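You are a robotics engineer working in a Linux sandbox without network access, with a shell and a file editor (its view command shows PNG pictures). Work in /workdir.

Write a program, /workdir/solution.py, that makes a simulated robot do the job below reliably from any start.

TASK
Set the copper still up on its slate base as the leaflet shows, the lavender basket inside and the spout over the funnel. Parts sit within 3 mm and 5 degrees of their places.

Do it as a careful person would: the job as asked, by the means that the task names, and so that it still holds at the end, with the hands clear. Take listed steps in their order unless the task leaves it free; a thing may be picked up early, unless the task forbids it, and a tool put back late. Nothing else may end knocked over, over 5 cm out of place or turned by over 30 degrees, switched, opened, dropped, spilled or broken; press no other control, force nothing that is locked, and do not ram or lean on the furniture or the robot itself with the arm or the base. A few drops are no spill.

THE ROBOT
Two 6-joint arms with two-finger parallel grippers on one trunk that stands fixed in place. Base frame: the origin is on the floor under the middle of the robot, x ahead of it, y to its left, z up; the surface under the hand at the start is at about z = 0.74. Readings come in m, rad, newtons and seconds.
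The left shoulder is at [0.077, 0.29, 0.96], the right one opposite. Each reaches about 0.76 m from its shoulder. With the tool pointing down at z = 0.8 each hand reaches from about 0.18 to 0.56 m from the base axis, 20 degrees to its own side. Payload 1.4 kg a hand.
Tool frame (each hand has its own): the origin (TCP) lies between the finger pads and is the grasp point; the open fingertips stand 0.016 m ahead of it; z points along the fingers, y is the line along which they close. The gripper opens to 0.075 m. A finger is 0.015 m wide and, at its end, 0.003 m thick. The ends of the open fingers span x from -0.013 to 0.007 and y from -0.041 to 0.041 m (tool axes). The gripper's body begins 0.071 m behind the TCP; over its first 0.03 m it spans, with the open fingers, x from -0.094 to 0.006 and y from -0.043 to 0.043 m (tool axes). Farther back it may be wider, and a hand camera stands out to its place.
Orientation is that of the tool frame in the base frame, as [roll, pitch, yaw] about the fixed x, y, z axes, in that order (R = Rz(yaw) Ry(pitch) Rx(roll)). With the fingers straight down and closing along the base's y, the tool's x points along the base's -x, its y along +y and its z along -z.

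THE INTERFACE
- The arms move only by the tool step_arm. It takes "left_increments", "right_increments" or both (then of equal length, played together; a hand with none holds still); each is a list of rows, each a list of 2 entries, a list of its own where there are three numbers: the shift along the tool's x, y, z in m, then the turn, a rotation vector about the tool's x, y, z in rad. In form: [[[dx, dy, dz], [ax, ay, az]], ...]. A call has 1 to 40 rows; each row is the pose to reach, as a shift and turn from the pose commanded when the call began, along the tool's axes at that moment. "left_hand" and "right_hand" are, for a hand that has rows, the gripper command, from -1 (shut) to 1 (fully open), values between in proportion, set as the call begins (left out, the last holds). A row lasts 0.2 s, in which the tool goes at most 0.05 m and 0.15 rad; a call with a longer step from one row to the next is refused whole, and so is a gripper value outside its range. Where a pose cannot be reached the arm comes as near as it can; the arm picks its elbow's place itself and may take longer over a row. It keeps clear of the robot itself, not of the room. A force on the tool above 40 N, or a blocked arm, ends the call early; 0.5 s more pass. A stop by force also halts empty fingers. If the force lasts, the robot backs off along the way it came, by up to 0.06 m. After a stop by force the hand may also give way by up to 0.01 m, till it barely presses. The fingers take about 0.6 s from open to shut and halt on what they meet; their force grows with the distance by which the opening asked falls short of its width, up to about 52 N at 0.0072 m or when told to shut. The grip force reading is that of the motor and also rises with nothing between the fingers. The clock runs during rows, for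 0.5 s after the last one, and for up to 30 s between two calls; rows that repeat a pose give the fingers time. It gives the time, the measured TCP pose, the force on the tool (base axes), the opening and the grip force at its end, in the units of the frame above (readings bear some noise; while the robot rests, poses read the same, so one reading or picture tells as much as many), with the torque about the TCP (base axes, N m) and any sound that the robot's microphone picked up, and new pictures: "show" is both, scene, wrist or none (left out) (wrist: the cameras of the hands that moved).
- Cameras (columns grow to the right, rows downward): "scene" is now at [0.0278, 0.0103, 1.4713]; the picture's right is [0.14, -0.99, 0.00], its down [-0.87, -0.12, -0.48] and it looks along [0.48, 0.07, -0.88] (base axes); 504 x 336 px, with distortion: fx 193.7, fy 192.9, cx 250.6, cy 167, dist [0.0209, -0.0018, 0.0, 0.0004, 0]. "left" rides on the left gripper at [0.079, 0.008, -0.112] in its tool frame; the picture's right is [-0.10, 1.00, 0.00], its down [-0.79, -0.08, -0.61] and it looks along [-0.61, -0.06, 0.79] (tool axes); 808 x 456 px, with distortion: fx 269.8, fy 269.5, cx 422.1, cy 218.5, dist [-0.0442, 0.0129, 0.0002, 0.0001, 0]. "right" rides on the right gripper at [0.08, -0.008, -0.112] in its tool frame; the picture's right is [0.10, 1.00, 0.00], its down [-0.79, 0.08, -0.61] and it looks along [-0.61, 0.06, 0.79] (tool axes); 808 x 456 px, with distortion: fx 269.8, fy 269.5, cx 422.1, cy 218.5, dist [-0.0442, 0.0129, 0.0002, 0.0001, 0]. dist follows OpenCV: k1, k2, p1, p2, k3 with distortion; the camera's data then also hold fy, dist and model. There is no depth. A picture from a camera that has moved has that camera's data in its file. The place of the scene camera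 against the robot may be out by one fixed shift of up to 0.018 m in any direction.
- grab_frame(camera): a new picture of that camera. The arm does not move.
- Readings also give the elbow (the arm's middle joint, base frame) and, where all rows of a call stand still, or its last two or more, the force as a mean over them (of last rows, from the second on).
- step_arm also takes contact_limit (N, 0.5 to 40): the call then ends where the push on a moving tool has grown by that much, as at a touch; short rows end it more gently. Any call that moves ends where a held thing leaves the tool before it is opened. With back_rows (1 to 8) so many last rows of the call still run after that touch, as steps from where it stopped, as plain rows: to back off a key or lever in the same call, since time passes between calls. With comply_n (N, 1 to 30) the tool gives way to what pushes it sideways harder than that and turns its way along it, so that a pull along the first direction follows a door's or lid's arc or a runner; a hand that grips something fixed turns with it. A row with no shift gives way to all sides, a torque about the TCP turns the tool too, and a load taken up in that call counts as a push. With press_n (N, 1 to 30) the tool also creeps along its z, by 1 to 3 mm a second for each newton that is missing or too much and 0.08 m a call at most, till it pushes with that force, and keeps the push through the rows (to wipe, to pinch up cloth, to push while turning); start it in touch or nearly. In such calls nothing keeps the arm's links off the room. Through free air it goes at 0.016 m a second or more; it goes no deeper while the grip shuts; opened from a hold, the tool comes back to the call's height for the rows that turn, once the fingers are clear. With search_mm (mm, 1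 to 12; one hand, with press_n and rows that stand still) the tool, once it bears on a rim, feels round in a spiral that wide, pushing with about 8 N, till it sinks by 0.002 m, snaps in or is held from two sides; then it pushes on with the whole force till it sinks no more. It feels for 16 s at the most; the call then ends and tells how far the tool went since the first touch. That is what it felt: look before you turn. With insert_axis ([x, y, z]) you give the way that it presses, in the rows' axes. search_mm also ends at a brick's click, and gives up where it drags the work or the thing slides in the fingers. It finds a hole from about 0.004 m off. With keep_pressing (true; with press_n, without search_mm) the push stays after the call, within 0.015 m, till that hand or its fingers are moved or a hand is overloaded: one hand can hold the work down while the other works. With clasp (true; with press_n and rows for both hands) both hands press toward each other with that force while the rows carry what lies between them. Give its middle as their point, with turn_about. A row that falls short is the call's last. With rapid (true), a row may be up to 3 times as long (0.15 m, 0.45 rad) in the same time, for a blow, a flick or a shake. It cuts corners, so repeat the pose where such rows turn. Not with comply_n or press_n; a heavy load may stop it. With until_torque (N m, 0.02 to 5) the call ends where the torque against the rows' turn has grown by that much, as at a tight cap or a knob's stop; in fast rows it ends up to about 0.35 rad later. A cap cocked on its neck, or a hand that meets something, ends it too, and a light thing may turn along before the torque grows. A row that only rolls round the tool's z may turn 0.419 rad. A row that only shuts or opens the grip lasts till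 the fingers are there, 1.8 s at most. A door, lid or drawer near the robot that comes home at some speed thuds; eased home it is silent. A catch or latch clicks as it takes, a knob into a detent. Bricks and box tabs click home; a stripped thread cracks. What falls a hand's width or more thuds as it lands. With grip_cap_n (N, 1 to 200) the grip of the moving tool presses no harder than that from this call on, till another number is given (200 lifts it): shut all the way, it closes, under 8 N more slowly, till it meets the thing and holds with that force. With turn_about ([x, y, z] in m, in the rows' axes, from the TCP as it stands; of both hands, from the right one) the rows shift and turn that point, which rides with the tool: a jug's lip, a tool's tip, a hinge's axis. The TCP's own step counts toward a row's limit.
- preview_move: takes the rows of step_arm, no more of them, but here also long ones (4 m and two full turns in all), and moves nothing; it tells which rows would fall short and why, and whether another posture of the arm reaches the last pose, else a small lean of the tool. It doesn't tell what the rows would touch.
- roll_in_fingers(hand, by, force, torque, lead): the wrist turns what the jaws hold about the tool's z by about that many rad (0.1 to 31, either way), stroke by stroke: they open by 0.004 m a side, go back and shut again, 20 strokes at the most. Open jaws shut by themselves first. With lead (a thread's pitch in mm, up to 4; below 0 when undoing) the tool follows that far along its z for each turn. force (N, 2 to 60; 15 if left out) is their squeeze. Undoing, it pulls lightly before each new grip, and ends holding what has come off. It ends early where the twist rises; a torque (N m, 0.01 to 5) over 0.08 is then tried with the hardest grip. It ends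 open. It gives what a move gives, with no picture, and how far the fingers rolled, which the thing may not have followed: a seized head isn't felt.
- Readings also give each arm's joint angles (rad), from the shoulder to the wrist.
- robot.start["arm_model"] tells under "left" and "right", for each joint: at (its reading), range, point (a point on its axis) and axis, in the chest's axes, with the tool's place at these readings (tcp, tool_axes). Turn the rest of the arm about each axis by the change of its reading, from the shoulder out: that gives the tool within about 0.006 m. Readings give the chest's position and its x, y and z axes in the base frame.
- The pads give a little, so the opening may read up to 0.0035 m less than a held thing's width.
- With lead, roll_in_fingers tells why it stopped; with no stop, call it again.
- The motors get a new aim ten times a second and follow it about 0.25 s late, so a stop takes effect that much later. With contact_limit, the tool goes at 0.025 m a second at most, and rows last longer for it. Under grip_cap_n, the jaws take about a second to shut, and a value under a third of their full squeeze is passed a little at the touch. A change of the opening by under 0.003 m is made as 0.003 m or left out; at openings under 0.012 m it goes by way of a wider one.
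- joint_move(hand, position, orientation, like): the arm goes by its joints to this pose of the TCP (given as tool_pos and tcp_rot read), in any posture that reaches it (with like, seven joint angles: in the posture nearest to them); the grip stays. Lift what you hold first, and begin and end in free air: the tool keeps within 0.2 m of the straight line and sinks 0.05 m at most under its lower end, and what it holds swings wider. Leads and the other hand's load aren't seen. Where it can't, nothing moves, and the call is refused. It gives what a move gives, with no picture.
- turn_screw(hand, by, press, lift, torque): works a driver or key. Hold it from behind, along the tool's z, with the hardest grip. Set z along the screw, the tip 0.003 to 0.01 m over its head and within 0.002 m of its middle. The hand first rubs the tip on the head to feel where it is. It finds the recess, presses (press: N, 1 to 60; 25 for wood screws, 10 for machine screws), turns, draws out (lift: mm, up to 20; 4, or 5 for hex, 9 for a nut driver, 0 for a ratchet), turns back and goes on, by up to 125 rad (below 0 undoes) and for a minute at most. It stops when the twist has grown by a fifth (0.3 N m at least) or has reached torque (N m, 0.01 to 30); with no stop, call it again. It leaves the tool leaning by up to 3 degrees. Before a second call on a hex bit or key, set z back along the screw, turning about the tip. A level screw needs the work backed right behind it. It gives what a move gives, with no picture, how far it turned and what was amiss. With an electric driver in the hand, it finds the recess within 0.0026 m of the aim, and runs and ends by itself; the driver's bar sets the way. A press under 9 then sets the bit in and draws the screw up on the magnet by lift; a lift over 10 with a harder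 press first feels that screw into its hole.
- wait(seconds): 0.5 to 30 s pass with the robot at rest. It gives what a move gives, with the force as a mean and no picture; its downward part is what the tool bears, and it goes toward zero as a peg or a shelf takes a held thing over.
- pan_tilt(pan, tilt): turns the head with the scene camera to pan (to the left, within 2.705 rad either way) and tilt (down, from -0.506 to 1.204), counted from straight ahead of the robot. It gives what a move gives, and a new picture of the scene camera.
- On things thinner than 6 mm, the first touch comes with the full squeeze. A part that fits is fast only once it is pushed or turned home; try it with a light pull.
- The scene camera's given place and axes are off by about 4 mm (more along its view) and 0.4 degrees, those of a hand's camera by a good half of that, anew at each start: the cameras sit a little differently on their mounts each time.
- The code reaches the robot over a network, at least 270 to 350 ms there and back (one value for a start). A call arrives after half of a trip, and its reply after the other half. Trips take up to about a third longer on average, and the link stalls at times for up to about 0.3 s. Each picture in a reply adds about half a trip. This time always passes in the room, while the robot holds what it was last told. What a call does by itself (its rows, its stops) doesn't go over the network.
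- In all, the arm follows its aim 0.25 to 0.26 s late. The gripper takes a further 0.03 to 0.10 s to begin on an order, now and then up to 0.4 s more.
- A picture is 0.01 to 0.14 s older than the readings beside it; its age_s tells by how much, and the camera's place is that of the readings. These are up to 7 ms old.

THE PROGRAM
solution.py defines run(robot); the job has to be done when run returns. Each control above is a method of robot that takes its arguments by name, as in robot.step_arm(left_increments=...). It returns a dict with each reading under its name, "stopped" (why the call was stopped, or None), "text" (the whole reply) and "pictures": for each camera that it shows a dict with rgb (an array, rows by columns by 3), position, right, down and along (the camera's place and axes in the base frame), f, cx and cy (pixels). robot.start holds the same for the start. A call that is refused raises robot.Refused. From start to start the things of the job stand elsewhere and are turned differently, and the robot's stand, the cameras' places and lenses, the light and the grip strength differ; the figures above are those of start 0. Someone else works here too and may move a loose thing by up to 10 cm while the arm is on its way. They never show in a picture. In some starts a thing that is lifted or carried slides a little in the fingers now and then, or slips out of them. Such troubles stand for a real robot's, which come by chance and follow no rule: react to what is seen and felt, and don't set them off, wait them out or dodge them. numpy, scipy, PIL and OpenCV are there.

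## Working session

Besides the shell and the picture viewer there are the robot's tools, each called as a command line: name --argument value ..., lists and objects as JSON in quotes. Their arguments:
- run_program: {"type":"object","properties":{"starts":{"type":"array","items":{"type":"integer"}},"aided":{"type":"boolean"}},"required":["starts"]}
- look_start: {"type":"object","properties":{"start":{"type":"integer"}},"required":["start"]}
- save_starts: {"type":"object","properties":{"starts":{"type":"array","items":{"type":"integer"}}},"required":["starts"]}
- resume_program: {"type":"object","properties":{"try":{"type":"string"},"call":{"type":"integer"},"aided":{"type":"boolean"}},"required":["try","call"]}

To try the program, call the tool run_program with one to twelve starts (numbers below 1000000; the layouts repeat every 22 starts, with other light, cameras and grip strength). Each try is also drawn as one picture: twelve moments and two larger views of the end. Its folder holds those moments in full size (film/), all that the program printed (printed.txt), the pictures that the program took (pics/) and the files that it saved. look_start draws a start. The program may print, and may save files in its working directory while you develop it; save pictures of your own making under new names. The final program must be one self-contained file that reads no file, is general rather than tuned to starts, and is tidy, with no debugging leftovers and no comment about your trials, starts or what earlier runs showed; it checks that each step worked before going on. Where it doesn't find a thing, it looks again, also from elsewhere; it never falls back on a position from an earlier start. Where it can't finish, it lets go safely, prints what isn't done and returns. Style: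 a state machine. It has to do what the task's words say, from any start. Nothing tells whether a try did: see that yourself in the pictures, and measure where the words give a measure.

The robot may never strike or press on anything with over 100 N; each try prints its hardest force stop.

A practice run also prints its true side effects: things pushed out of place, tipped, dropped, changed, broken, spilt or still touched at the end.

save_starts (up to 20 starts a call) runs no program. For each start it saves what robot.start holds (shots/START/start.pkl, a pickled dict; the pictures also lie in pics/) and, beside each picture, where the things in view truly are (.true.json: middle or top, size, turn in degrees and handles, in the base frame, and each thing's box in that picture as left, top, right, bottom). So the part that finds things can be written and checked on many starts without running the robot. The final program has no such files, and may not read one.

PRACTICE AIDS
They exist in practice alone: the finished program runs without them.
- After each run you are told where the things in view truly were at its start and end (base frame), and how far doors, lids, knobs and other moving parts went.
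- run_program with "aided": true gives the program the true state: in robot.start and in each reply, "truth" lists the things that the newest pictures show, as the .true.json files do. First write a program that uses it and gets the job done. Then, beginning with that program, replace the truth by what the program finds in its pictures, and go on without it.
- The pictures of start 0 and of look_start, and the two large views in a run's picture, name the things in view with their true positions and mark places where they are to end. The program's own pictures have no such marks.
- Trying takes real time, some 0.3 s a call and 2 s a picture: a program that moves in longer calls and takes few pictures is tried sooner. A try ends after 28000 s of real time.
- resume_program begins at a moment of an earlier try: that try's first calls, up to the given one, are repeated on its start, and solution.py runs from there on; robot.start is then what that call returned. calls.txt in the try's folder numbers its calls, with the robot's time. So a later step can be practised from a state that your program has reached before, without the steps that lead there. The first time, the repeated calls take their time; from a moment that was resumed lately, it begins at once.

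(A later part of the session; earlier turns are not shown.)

```bash
cd /workdir; cat src/50_find.py src/60_room.py
```

```text
# ---------------------------------------------------------------- finding things

TONES = {  # brightness, redness and blueness against the table: their means and spreads
    "copper": ((-0.7, 0.46, -0.32), (0.7, 0.15, 0.27)), "brass": ((-0.65, 0.19, -0.6), (0.7, 0.11, 0.24)),
    "iron": ((-1.4, 0, 0.1), (0.42, 0.12, 0.17)), "slate": ((-0.52, -0.1, 0.16), (0.28, 0.055, 0.075)),
    "glass": ((-0.42, -0.29, 0.42), (0.35, 0.14, 0.15)), "lavender": ((-0.5, 0.13, 0.66), (0.4, 0.09, 0.18)),
    "white": ((-0.25, -0.03, 0.14), (0.6, 0.06, 0.065)), "navy": ((-0.6, -0.07, 0.3), (0.5, 0.09, 0.12)),
    "oak": ((-0.3, 0.13, -0.17), (0.45, 0.055, 0.075)), "paper": ((-0.5, -0.1, 0.2), (0.5, 0.08, 0.09)),
    "table": ((-0.15, 0.01, 0.0), (0.45, 0.05, 0.055))}
TONED_LIKE = {"steel": "white", "cork": "oak"}
FIXTURES = ("base", "block")
ROUND = ("burner", "boiler", "basket", "dome", "flask", "funnel", "thermometer")
NEARLY_ROUND = ("wide stand", "tall stand", "pot")
LARGE = ("block", "boiler", "pot", "dome", "wide stand", "tall stand", "burner", "basket", "flask")
SMALL = ("pipe", "thermometer", "funnel")
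TABLE_AREA = ((0.1, -0.58), (0.88, 0.74))


def likeness(tones, stuff):
    mean, spread = np.float32(TONES[TONED_LIKE.get(stuff, stuff)])
    return np.exp(-0.5 * np.square((tones - mean) / spread) @ np.ones(3, np.float32))


def lying(mesh, R, height=TABLE_Z):
    """The mesh turned by R, its centre over the origin and its lowest point at a height."""
    return pose(R, (*-(R @ mesh.centre)[:2], height - (mesh.corners @ R[2]).min()))


@functools.cache
def resting_rolls(name):
    """The rolls about its x axis at which a thing can rest on the table, the likeliest first."""
    if name in FIXTURES:
        return [0.0]
    if name == "pipe":
        return [91 * DEG, -91 * DEG]
    mesh, rolls = MESHES[name], np.arange(-180, 180) * DEG
    height = -((mesh.corners - mesh.mass_centre)[:, 1:] @ (np.sin(rolls), np.cos(rolls))).min(0)
    stable = rolls[(height == ndimage.minimum_filter1d(height, 11, mode="wrap")) & ((rolls >= 0) | (rolls == -np.pi))]
    stable = list(stable) + [-roll for roll in stable if name == "pot" and roll > 0]
    return sorted(stable, key=abs)[name == "thermometer":]


def likely_rolls(name):
    """The resting rolls, and those of the pipe when it leans on something."""
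    return resting_rolls(name) + [roll * DEG for roll in (0, 60, -60, 30, -30) if name == "pipe"]


def levelled(name, M):
    """The same pose; a round part that leans is spun so that its x axis is level."""
    if name in ROUND and np.hypot(*M[2, :2]) > 0.05:
        return M @ pose(rot_z(heading(M[2, :2]) - np.pi / 2))
    return M


class Volume:
    """For each stuff and each point of a grid over the table: the share of the views that show it there."""

    CELL, LEVEL, LEVELS = 4 * MM, 9 * MM, 11

    def __init__(self, views, area=TABLE_AREA):
        (x0, y0), (x1, y1) = area
        self.origin = np.array([x0, y0, TABLE_Z + 3 * MM])
        self.shape = (self.LEVELS, int((x1 - x0) / self.CELL), int((y1 - y0) / self.CELL))
        level, row, column = np.indices(self.shape).reshape(3, -1)
        points = np.float32(self.origin + np.column_stack([row * self.CELL, column * self.CELL, level * self.LEVEL]))
        shares, total = np.zeros((len(TONES), len(points)), np.float32), np.full(len(points), 0.3, np.float32)
        for view in views:
            uv, seen = view.sees(points)
            seen = np.flatnonzero(seen)
            weight = np.minimum(0.3 ** 2 / np.square(points[seen] - np.float32(view.eye)).sum(1), 1)
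            tones = sample(view.tones, uv[seen])
            total[seen] += weight
            for share, stuff in zip(shares, TONES):
                share[seen] += weight * likeness(tones, stuff)
        self.shares = dict(zip(TONES, (shares / total).reshape((-1,) + self.shape)))
        self.places = points[:self.shape[1] * self.shape[2], :2]
        self.bare, self.paper = self.shares["table"][0].copy(), self.shares["paper"][0].copy()
        self.on_table = np.ones(self.shape[1:], bool)
        self.barred = ~self.on_table

    def table_edges(self):
        """The x of the table's near edge and the y of its right edge."""
        bare, (xs, ys) = self.bare, self.places.T.reshape((2,) + self.shape[1:])
        xs, ys = xs[:, 0], ys[0]
        near = xs[np.argmax(np.percentile(bare[:, (ys > -0.15) & (ys < 0.5)], 70, axis=1) > 0.5)]
        along = np.percentile(bare[(xs > near + 0.01) & (xs < near + 0.45)], 80, axis=0)
        step = ndimage.gaussian_filter1d(along, 1.5, order=1) * (ndimage.minimum_filter1d(along, 9) < 0.55)
        beyond = np.maximum.accumulate(ndimage.uniform_filter1d(along, 7)) < 0.65
        return near, ys[np.argmax(step * ndimage.maximum_filter1d(beyond, 9))]

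    def keep_to_table(self, near, right):
        self.on_table = (self.places > (near - 15 * MM, right - 15 * MM)).all(1).reshape(self.shape[1:])

    def footprint(self, mesh, M, margin=8 * MM):
        near = np.flatnonzero(np.linalg.norm(self.places - apply(M, mesh.centre)[:2], axis=1) < mesh.radius)
        free = np.ones(self.shape[1:], bool)
        free.ravel()[near] = np.isnan(mesh.tops(M, self.places[near])[0])
        return (ndimage.distance_transform_edt(free) * self.CELL <= margin) & ~free.all()

    def bar(self, cells):
        """Takes cells of the floor out of the search."""
        self.barred |= cells
        for stuff, share in self.shares.items():
            share[:, cells] = 0.5 * (stuff == "table")

    def large_things(self, world):
        """The cells under large things other than the known ones."""
        covered = (self.bare < 0.25) & self.on_table
        for thing in world.things.values():
            if thing.pose is not None:
                covered &= ~self.footprint(thing.mesh, thing.pose, (20 if thing.name in SMALL else 8) * MM)
        return ndimage.binary_opening(covered, np.ones((15, 15)))

    def clutter(self, covered):
        """The heights of large things that are no parts: sheets at the back lean away, the rest are low."""
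        labels, rows = ndimage.label(covered)[0], np.arange(self.shape[1])[:, None]
        behind = covered & np.isin(labels, labels[-12:])
        front = ndimage.median_filter(np.where(behind.any(0), behind.argmax(0), len(rows)), 45)
        paper = (self.paper * ((rows >= front) & (rows < front + 15))).sum(0) / 15
        front = np.where(ndimage.grey_closing(paper, 25) > 0.2, front, len(rows))
        depth = np.maximum(rows + 1 - ndimage.minimum_filter1d(front, 3), 0) * self.CELL
        return np.maximum(np.minimum(1.9 * depth, 0.28), 0.085 * (covered & ~behind))

    def probes(self, mesh, M):
        """Points in a thing's faces and on the table beside it, each with a stuff to look for and a weight."""
        random = np.random.default_rng(0)
        shown = mesh.area * np.clip(mesh.normal @ M[2, :3] + 0.8, 0, 1)
        face = random.choice(len(shown), 1500, p=shown / shown.sum())
        mix = random.dirichlet(np.ones(4) / 2, len(face))
        points = apply(M, np.einsum("nk,nkd->nd", mix, mesh.quads[face]) - 1.5 * MM * mesh.normal[face])
        stuff = np.array([TONED_LIKE.get(s, s) for s in mesh.stuff[face]])
        usable = (points[:, 2] < self.origin[2] + self.LEVELS * self.LEVEL) & np.isin(stuff, list(TONES))
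        kinds, counts = np.unique(stuff[usable], return_counts=True)
        bearing = random.uniform(0, 2 * np.pi, len(points))
        beside = (points[:, :2] + 16 * MM * np.column_stack([np.cos(bearing), np.sin(bearing)]))[usable]
        beside = beside[np.isnan(mesh.tops(M, beside)[0]) & (cKDTree(points[:, :2]).query(beside)[0] > 7 * MM)]
        probes = []
        for kind, weight in zip(kinds, counts ** 0.7 / (counts ** 0.7).sum()):
            inner = points[usable & (stuff == kind)][:int(80 * weight) + 3]
            outer = random.permutation(beside)[:int(40 * weight) + 3]
            for sought, within, without in ((kind, 1.0, -0.6), ("table", -0.5, 0.4)):
                probes += [(p[:2], p[2], sought, within * weight / len(inner)) for p in inner]
                probes += [(p, TABLE_Z, sought, without * weight / len(outer)) for p in outer]
        return probes

    def peaks(self, mesh, M, yaws, count):
        """The places where a thing, resting as M and turned to one of the yaws, best matches the colours."""
        probes = self.probes(mesh, M)
        pad = int(max(np.linalg.norm(probe[0]) for probe in probes) / self.CELL) + 2
        padded = {stuff: np.pad(self.shares[stuff], ((0, 0), (pad, pad), (pad, pad)), "edge")
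                  for stuff in {probe[2] for probe in probes}}
        scores = np.repeat(np.float32((self.on_table & ~self.barred) - 1.0)[None], len(yaws), 0)
        for score, yaw in zip(scores, yaws):
            R = rot_z(yaw)[:2, :2] / self.CELL
            for xy, z, stuff, weight in probes:
                i, j = np.round(R @ xy).astype(int) + pad
                level = min(max(round((z - self.origin[2]) / self.LEVEL), 0), self.LEVELS - 1)
                score += np.float32(weight) * padded[stuff][level, i:i + self.shape[1], j:j + self.shape[2]]
        found = []
        for _ in range(count):
            k, i, j = np.unravel_index(scores.argmax(), scores.shape)
            found.append((scores[k, i, j], pose(rot_z(yaws[k]), (*self.origin[:2] + (i * self.CELL, j * self.CELL), 0)) @ M))
            scores[np.abs(wrap(yaws - yaws[k])) < 35 * DEG, max(i - 4, 0):i + 5, max(j - 4, 0):j + 5] = -1
        return found


def candidates(volume, name, rolls, heights=(TABLE_Z,)):
    """Likely poses of a thing: the best of each way of resting first, then the others."""
    mesh, found = MESHES[name], []
    for roll, height in itertools.product(rolls, heights):
        standing = abs(np.sin(roll)) < 0.01
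        span = 1 if standing and name in ROUND + ("pot",) else 90 if standing and "stand" in name else 360
        yaws = np.arange(0, span, 6 if mesh.radius > 0.08 else 15) * DEG
        peaks = volume.peaks(mesh, lying(mesh, rot_x(roll), height), yaws, 6)
        found += [(score - 0.04 * rank, M) for rank, (score, M) in enumerate(peaks)]
    yield from [M for _, M in sorted(found, key=lambda entry: -entry[0])][:16]


def racked(world, name):
    """The poses in which a small part may stand in the holes of the oak block."""
    block = world.things["block"].pose
    if block is None or name not in SMALL:
        return []
    if name == "pipe":
        return [block @ shift(HOLES[0] * MM - 0.14, 0, 0.045)]
    return [block @ shift(x * MM, 0, 0.006) for x in HOLES]


def best_views(views, mesh, M, count):
    """The views that show most of a thing, and from nearest by."""
    points = apply(M, mesh.corners[::len(mesh.corners) // 40 + 1])
    worth = [view.sees(points)[1].mean() ** 2 / np.linalg.norm(view.eye - points.mean(0)) for view in views]
    return [views[k] for k in np.argsort(worth)[::-1][:count] if worth[k] > 0.1]


def colour_match(world, views, name):
    """How well the pixels just within a thing's rim have the tones of its stuffs."""
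    values = []
    for view in views:
        outline = world.outline(view, name)
        tones = sample(view.tones, outline.uv - 1.7 * outline.normal)
        for stuff in set(outline.stuff) & (set(TONES) | set(TONED_LIKE)):
            values += list(likeness(tones[outline.rim & (outline.stuff == stuff)], stuff))
    return np.mean(values) if values else 0.0


def best_spin(world, views, name, spins):
    """Of some turns of a nearly round thing about its axis, the one that puts its legs or its spout on edges."""
    thing, merits = world.things[name], np.zeros(len(spins))
    for k, view in itertools.product(range(len(spins)), views):
        outline = world.outline(view, name, world.in_room(thing, view) @ pose(rot_z(spins[k])))
        if len(outline.only(~outline.round)):
            tones = sample(view.tones, outline.uv - 1.5 * outline.normal)
            merits[k] += (1 / (1 + (view.distance_to_edge(outline.uv, outline.normal) / 1.5) ** 2) - 0.4).sum()
            merits[k] += (likeness(tones, outline.stuff[0]) - 0.2).sum()
    return spins[merits.argmax()] if merits.max() > 3 else 0.0


def settle(world, name, slack=3 * MM):
    """Sets a thing down at its fitted pose, firmly if it rests on the table in one of its usual ways."""
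    mesh, M = MESHES[name], levelled(name, world.things[name].pose)
    low = apply(M, mesh.corners)[:, 2].min() - TABLE_Z
    for roll in resting_rolls(name):
        if name in FIXTURES or (angle_between(M[2, :3], rot_x(roll)[2]) < 4 * DEG and abs(low) < 3 * MM):
            M = shift(*apply(M, mesh.centre)[:2]) @ lying(mesh, rot_z(heading(M[:3, 0])) @ rot_x(roll))
            tip = (0.1 if abs(np.sin(roll)) < 0.01 else 0.7) * DEG
            return world.put(name, M, [slack, slack, 0.3 * MM, tip, tip, 10 * DEG], about=mesh.centre)
    world.put(name, M, [slack] * 3 + [10 * DEG] * 3, about=mesh.centre)


def locate(world, views, name, poses):
    """Tries poses for a thing against the views, and keeps the best one if it is good enough."""
    mesh, before, best = MESHES[name], world.snapshot(), (0.0, None)
    plays = [view.play.copy() for view in views]
    spread = [5 * MM, 5 * MM, 0.3 * MM, 0.1 * DEG, 0.1 * DEG, 4 * DEG] if name in FIXTURES else \
        [3.5 * MM, 3.5 * MM, 3 * MM, 6 * DEG, 6 * DEG, (4 if mesh.radius > 0.08 else 12) * DEG]
    for tried, M in enumerate(poses):
        chosen = best_views(views, mesh, M, 5)
        if not chosen:
            continue
        world.put(name, M, spread, about=mesh.centre)
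        world.fit(chosen, [name], (3, 2), search=True)
        share, count = world.support(chosen, name)
        merit = share * min(1, count / 40) + 0.5 * colour_match(world, chosen, name)
        if merit > best[0]:
            best = merit, world.things[name].pose
        world.restore(before, views, plays)
        if best[0] > 1.0 and tried >= 2 or best[0] > 1.15:
            break
    if best[0] < 0.8:
        return False
    world.things[name].pose, world.things[name].holder = best[1], None
    chosen = best_views(views, mesh, best[1], 8)
    if name in NEARLY_ROUND:
        spin = best_spin(world, chosen[:6], name, np.arange(0, 360 if name == "pot" else 90, 3) * DEG)
        world.things[name].pose = best[1] @ pose(rot_z(spin))
    settle(world, name)
    world.fit(chosen, [name], (3, 2, 1.5))
    return True


def locate_base(world, views):
    """Finds the base in pictures of arms that are not yet calibrated, and calibrates them on it."""
    mesh, before, best = MESHES["base"], world.snapshot(), (0.0, None)
    for M in candidates(Volume(views), "base", [0.0]):
        for M in (M, M @ pose(rot_z(np.pi))):
            world.put("base", M, [10 * MM, 10 * MM, 0.3 * MM, 0.1 * DEG, 0.1 * DEG, 3.5 * DEG])
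            chosen = best_views(views, mesh, M, 4)
            merit = sum(align(world, view, ["base"], 0.7) for view in chosen) / 4
            if merit > best[0]:
                best = merit, world.snapshot(), [view.play.copy() for view in views], chosen
            world.restore(before, views)
        if best[0] > 0.8:
            break
    if best[0] < 0.4:
        return False
    world.restore(best[1], views, best[2])
    left = [view for view in best_views(views, mesh, world.things["base"].pose, len(views)) if view not in best[3]]
    for _ in range(2):
        left = [view for view in left if not align(world, view, ["base"], 0.7)]
    return True


def fit_afresh(world, views):
    """One fit of both arms and all known things to all views, free of the order in which they were found."""
    names = world.known()
    world.covariance = world.first_covariance.copy()
    for name in names:
        settle(world, name, 0.2)
    world.fit(views, names, (3, 2, 2, 1.5), fingers=True, afresh=True)


def align(world, view, names, least):
    """Fits one view to known things. Gives the share of their rims on edges, or 0 and no change below the least."""
    before = world.snapshot()
    world.fit([view], names, search=True)
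    shares, counts = np.transpose([world.support([view], name) for name in names])
    share = shares @ counts / max(counts.sum(), 40)
    if share < least:
        world.restore(before, [view])
    return share if share >= least else 0.0


def misfits(world, view, name):
    share, count = world.support([view], name)
    return count >= 30 and share < 0.5


def refit(world, view, name):
    """Fits one thing by itself, with ever more slack while it fits poorly. Tells whether it was found."""
    thing, before, play = world.things[name], world.snapshot(), view.play.copy()
    best = (-1.0,)
    for slack in (0, 1, 2.5):
        world.restore(before, [view], [play])
        if slack:
            world.put(name, thing.pose, slack * np.repeat([2.2 * MM, 4 * DEG], 3), thing.holder, thing.mesh.centre)
        world.fit([view], [name], search=True)
        if name in NEARLY_ROUND:
            spin = best_spin(world, [view], name, np.arange(-18, 19, 1.5) * DEG)
            if abs(spin) > 2 * DEG:
                spread = [0.7 * MM] * 3 + [0.7 * DEG, 0.7 * DEG, 2 * DEG]
                world.put(name, thing.pose @ pose(rot_z(spin)), spread, thing.holder, thing.mesh.centre)
                world.fit([view], [name], (2, 1.5))
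        share, count = world.support([view], name)
        if count < 30 and not slack:
            return True
        merit = share * min(1, count / 30) - 0.07 * (slack > 0)
        if merit > best[0]:
            best = merit, world.snapshot(), view.play.copy()
        if best[0] > 0.8:
            break
    found = best[0] > 0.52
    world.restore(best[1] if found else before, [view], [best[2] if found else play])
    return found
# ---------------------------------------------------------------- room for the arms

def finger_spheres():
    """Rows of x, y, z and radius that fill the finger on the +y side of a shut hand."""
    levels, fronts, thicknesses, backs = np.transpose([(z, b[0], c[1], d) for z, _, b, c, d in FINGER_SECTIONS])
    rows, z = [], levels[-1] - 1.4
    while z > -55:
        front, radius, back = (np.interp(z, levels, row) for row in (fronts, thicknesses / 2, backs))
        count = int((front - back) / max(1.9 * radius, 4)) + 1
        rows += [(x, radius, z, radius) for x in np.linspace(back + radius, front - radius, count)]
        z -= max(1.5 * radius, 4)
    return np.array(rows) * MM


FINGER_SPHERES = finger_spheres()
HAND_SPHERES = MM * np.array(
    [(x, y, z, 18) for x in (-82, -55, -28, -2) for y in (-32, -11, 11, 32) for z in (-75, -92)]
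    + [(-44, 0, z, 38) for z in (-115, -145, -175, -200)] + [(83, 0, -120, 30), (52, 0, -120, 20), (22, 0, -115, 20)])
LINK_SPHERES = {3: MM * np.array([(0, 0, z, 50) for z in (0, 37, 74)]),
                2: MM * np.array([(0, 0, 0, 58)] + [(-60, 0, z, 52) for z in (10, 60, 110, 160, 205)]),
                1: MM * np.array([(0, 0, z, 58) for z in (130, 200)])}
FAR = 60 * MM
PARK = {"left": pose(pointing_down(30 * DEG), (0.23, 0.43, 1.02)), "right": pose(pointing_down(), (0.25, -0.32, 1.03))}


def finger_points(gaps, spheres=FINGER_SPHERES):
    """In the tool frame, for each gap: the centres of both fingers' spheres; and their radii."""
    one = spheres[:, :3] + np.multiply.outer(np.asarray(gaps) / 2, Y)[..., None, :]
    return np.concatenate([one, one * (1, -1, 1)], -2), np.tile(spheres[:, 3], 2)


def body(calibration, tools, gaps, load=None, rough=False):
    """An arm as spheres at each of many tool poses: centres, radii, and how many are of the fingers and the load."""
    fingers, radii = finger_points(gaps, FINGER_SPHERES[::4] + (0, 0, 0, 1.5 * MM) if rough else FINGER_SPHERES)
    if load is not None:
        fingers = np.concatenate([fingers, np.broadcast_to(load[:, :3], (len(tools), len(load), 3))], 1)
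        radii = np.r_[radii, load[:, 3]]
    frames = link_frames(calibration.hand, calibration.solve(tools)[0])
    centres = [apply(tools, fingers), apply(tools, HAND_SPHERES[:, :3])]
    centres += [apply(calibration.seat() @ frames[k], spheres[:, :3]) for k, spheres in LINK_SPHERES.items()]
    others = [spheres[:, 3] for spheres in (HAND_SPHERES, *LINK_SPHERES.values())]
    return np.concatenate(centres, 1), np.concatenate([radii, *others]), len(radii)


def other(hand):
    return HANDS[1 - HANDS.index(hand)]


class Room:
    """What an arm has to keep clear of: table, wall, its stand, clutter, the known things and the other arm."""

    DECK_FRONT, DECK_TOP = 0.157, 0.802
    POSTS = ((0.0, 0.0, 1.6), (0.06, 0.3, 0.97), (0.06, -0.3, 0.97))

    def __init__(self, world):
        self.world = world
        self.near_edge, self.right_edge = 0.15, -0.25
        self.clutter = None
        self.bodies = {}

    def set_clutter(self, heights):
        cells = np.argwhere(heights[::2, ::2, None] > np.arange(0, 0.3, 2 * Volume.CELL)) * 2 * Volume.CELL
        self.clutter = Field(cells + (*TABLE_AREA[0], TABLE_Z), 2 * Volume.CELL, FAR) if len(cells) else None

    def set_arm(self, hand, tool, gap, load=None):
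        centres, radii, _ = body(self.world.arms[hand], tool[None], [gap], load)
        self.bodies[hand] = np.float32(centres[0]), np.float32(radii)

    @contextlib.contextmanager
    def arms_parked(self, hands=HANDS):
        actual = dict(self.bodies)
        for hand in hands:
            self.set_arm(hand, PARK[hand], 0.0)
        try:
            yield
        finally:
            self.bodies = actual

    def distances(self, points, radii, skip=(), beside=None):
        """From spheres to all but the table and the things to skip; beside names an arm that is in the way."""
        points, radii = np.float32(points), np.broadcast_to(np.float32(radii), points.shape[:-1])
        x, y, z = np.moveaxis(points, -1, 0)
        distance = np.minimum(y - min(-0.48, self.right_edge - 0.18), FAR + radii)
        distance = np.minimum(distance, np.hypot(np.maximum(x - self.DECK_FRONT, 0), np.maximum(z - self.DECK_TOP, 0)))
        for a, b, top in self.POSTS:
            distance = np.minimum(distance, np.maximum(np.hypot(x - a, y - b) - 0.05, z - top))
        if self.clutter is not None:
            distance = np.minimum(distance, self.clutter(points) - 3 * MM)
        for thing in self.world.things.values():
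            if thing.pose is not None and thing.holder is None and thing.name not in skip:
                corners = apply(thing.pose, thing.mesh.corners)
                near = within_box(points, distance, corners.min(0), corners.max(0))
                found = thing.mesh.distance(apply(inverse(thing.pose), points[near]))
                distance[near] = np.minimum(distance[near], found)
        if beside in self.bodies:
            centres, sizes = self.bodies[beside]
            near = within_box(points, distance, (centres - sizes[:, None]).min(0), (centres + sizes[:, None]).max(0))
            for group in (sizes < 6 * MM, (sizes >= 6 * MM) & (sizes < 25 * MM), sizes >= 25 * MM):
                found, k = cKDTree(centres[group]).query(points[near])
                distance[near] = np.minimum(distance[near], found - sizes[group][k])
        return distance - radii

    def clearances(self, hand, tools, gaps, skip=(), load=None, rough=False):
        """For each tool pose: fingers to the table, fingers and load to all else, the rest of the arm to all."""
        centres, radii, count = body(self.world.arms[hand], tools, np.broadcast_to(gaps, len(tools)), load, rough)
        height, distance = centres[..., 2] - radii - TABLE_Z, self.distances(centres, radii, skip, other(hand))
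        return np.column_stack([height[:, :count].min(1), distance[:, :count].min(1),
                                np.minimum(height, distance)[:, count:].min(1)])

    def path(self, hand, start, goal, gap, load=None, skip=()):
        """Tool poses from start to goal with the clearance at each, or None. A load is carried low."""
        best = None
        for lanes in ((4,) if load is not None else (0, 4)):
            tools, ends = self.lattice(hand, start, goal, lanes)
            shape, tools = tools.shape[:3], tools.reshape(-1, 4, 4)
            margin, clearance = self.world.arms[hand].solve(tools)[1], np.full(len(tools), -1.0)
            reached = margin > min(0.04, *margin[ends] - 0.01)
            clearance[reached] = self.clearances(hand, tools[reached], gap, skip, load, rough=True).min(1)
            wanted = 40 * MM if load is None else 28 * MM
            toll = 1 + 30 * np.maximum(1 - clearance / wanted, 0) ** 3 + 20 * np.maximum(0.2 - margin, 0)
            if load is not None:
                toll += 12 * (tools[:, 2, 3] - tools[:, 2, 3].min())
            least = min(8 * MM, *clearance[ends] - 1.5 * MM)
            route = cheapest_route(tools, np.where(reached & (clearance > least), toll, np.inf), shape, *ends)
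            if route is not None:
                best = smoothed(tools[route]), clearance[route]
                if clearance[route].min() > min(20 * MM, *clearance[ends] - 3 * MM):
                    break
        return best

    def lattice(self, hand, start, goal, lanes):
        """Tool poses by progress, lane and height between two poses, and the indices of these two."""
        calibration, (a, b) = self.world.arms[hand], (start[:3, 3], goal[:3, 3])
        q0, q1 = calibration.solve(np.array([start, goal]))[0]
        count = int(max(np.linalg.norm((b - a)[:2]) / 0.016, np.abs(q1 - q0).max() / 0.12)) + 3
        progress = np.linspace(0, 1, count)[:, None]
        R = (calibration.seat() @ forward(hand, q0 + progress * (q1 - q0)))[:, :3, :3]
        low, high = sorted((a[2], b[2]))
        heights = np.r_[np.linspace(low, high, int((high - low) / 0.018) + 2), np.arange(high + 0.016, max(high + 0.1, 1.13), 0.018)]
        aside = np.arange(-lanes, lanes + 1)[:, None] * 0.028 * unit(np.cross(Z, b - a + 1e-6 * X))
        places = ((a + progress * (b - a))[:, None] + aside)[:, :, None] * (1, 1, 0) + heights[:, None] * Z
        ends = [(k, lanes, np.abs(heights - z).argmin()) for k, z in ((0, a[2]), (count - 1, b[2]))]
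        return pose(R[:, None, None], places), np.ravel_multi_index(np.transpose(ends), places.shape[:3])


def within_box(points, reach, low, high):
    outside = np.maximum(np.abs(points - np.float32(high + low) / 2) - np.float32(high - low) / 2, 0)
    return np.square(outside) @ np.ones(3, np.float32) < np.square(np.maximum(reach, 1e-3))


def cheapest_route(tools, toll, shape, first, last):
    """The indices of the cheapest way through a lattice of poses, or None."""
    cells = np.argwhere(np.isfinite(toll).reshape(shape))
    sources, targets = [], []
    for step in itertools.product((0, 1), (-1, 0, 1), (-1, 0, 1)):
        inside = ((cells + step >= 0) & (cells + step < shape)).all(1) & any(step)
        sources.append(np.ravel_multi_index(cells[inside].T, shape))
        targets.append(np.ravel_multi_index((cells[inside] + step).T, shape))
    i, j = np.concatenate(sources), np.concatenate(targets)
    length = np.linalg.norm(tools[i, :3] * (0.05, 0.05, 0.05, 1) - tools[j, :3] * (0.05, 0.05, 0.05, 1), axis=(1, 2))
    cost = (length + 1e-6) * (toll[i] + toll[j])
    graph = sparse.csr_matrix((cost[np.isfinite(cost)], (i[np.isfinite(cost)], j[np.isfinite(cost)])), (len(toll),) * 2)
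    before, route = sparse.csgraph.dijkstra(graph, indices=first, return_predecessors=True)[1], [last]
    while route[-1] != first:
        route.append(before[route[-1]])
        if route[-1] < 0:
            return None
    return route[::-1]


def smoothed(tools):
    tools = tools.copy()
    tools[1:-1, :3, 3] = (tools[:-2, :3, 3] + 3 * tools[1:-1, :3, 3] + tools[2:, :3, 3]) / 5
    return tools
```

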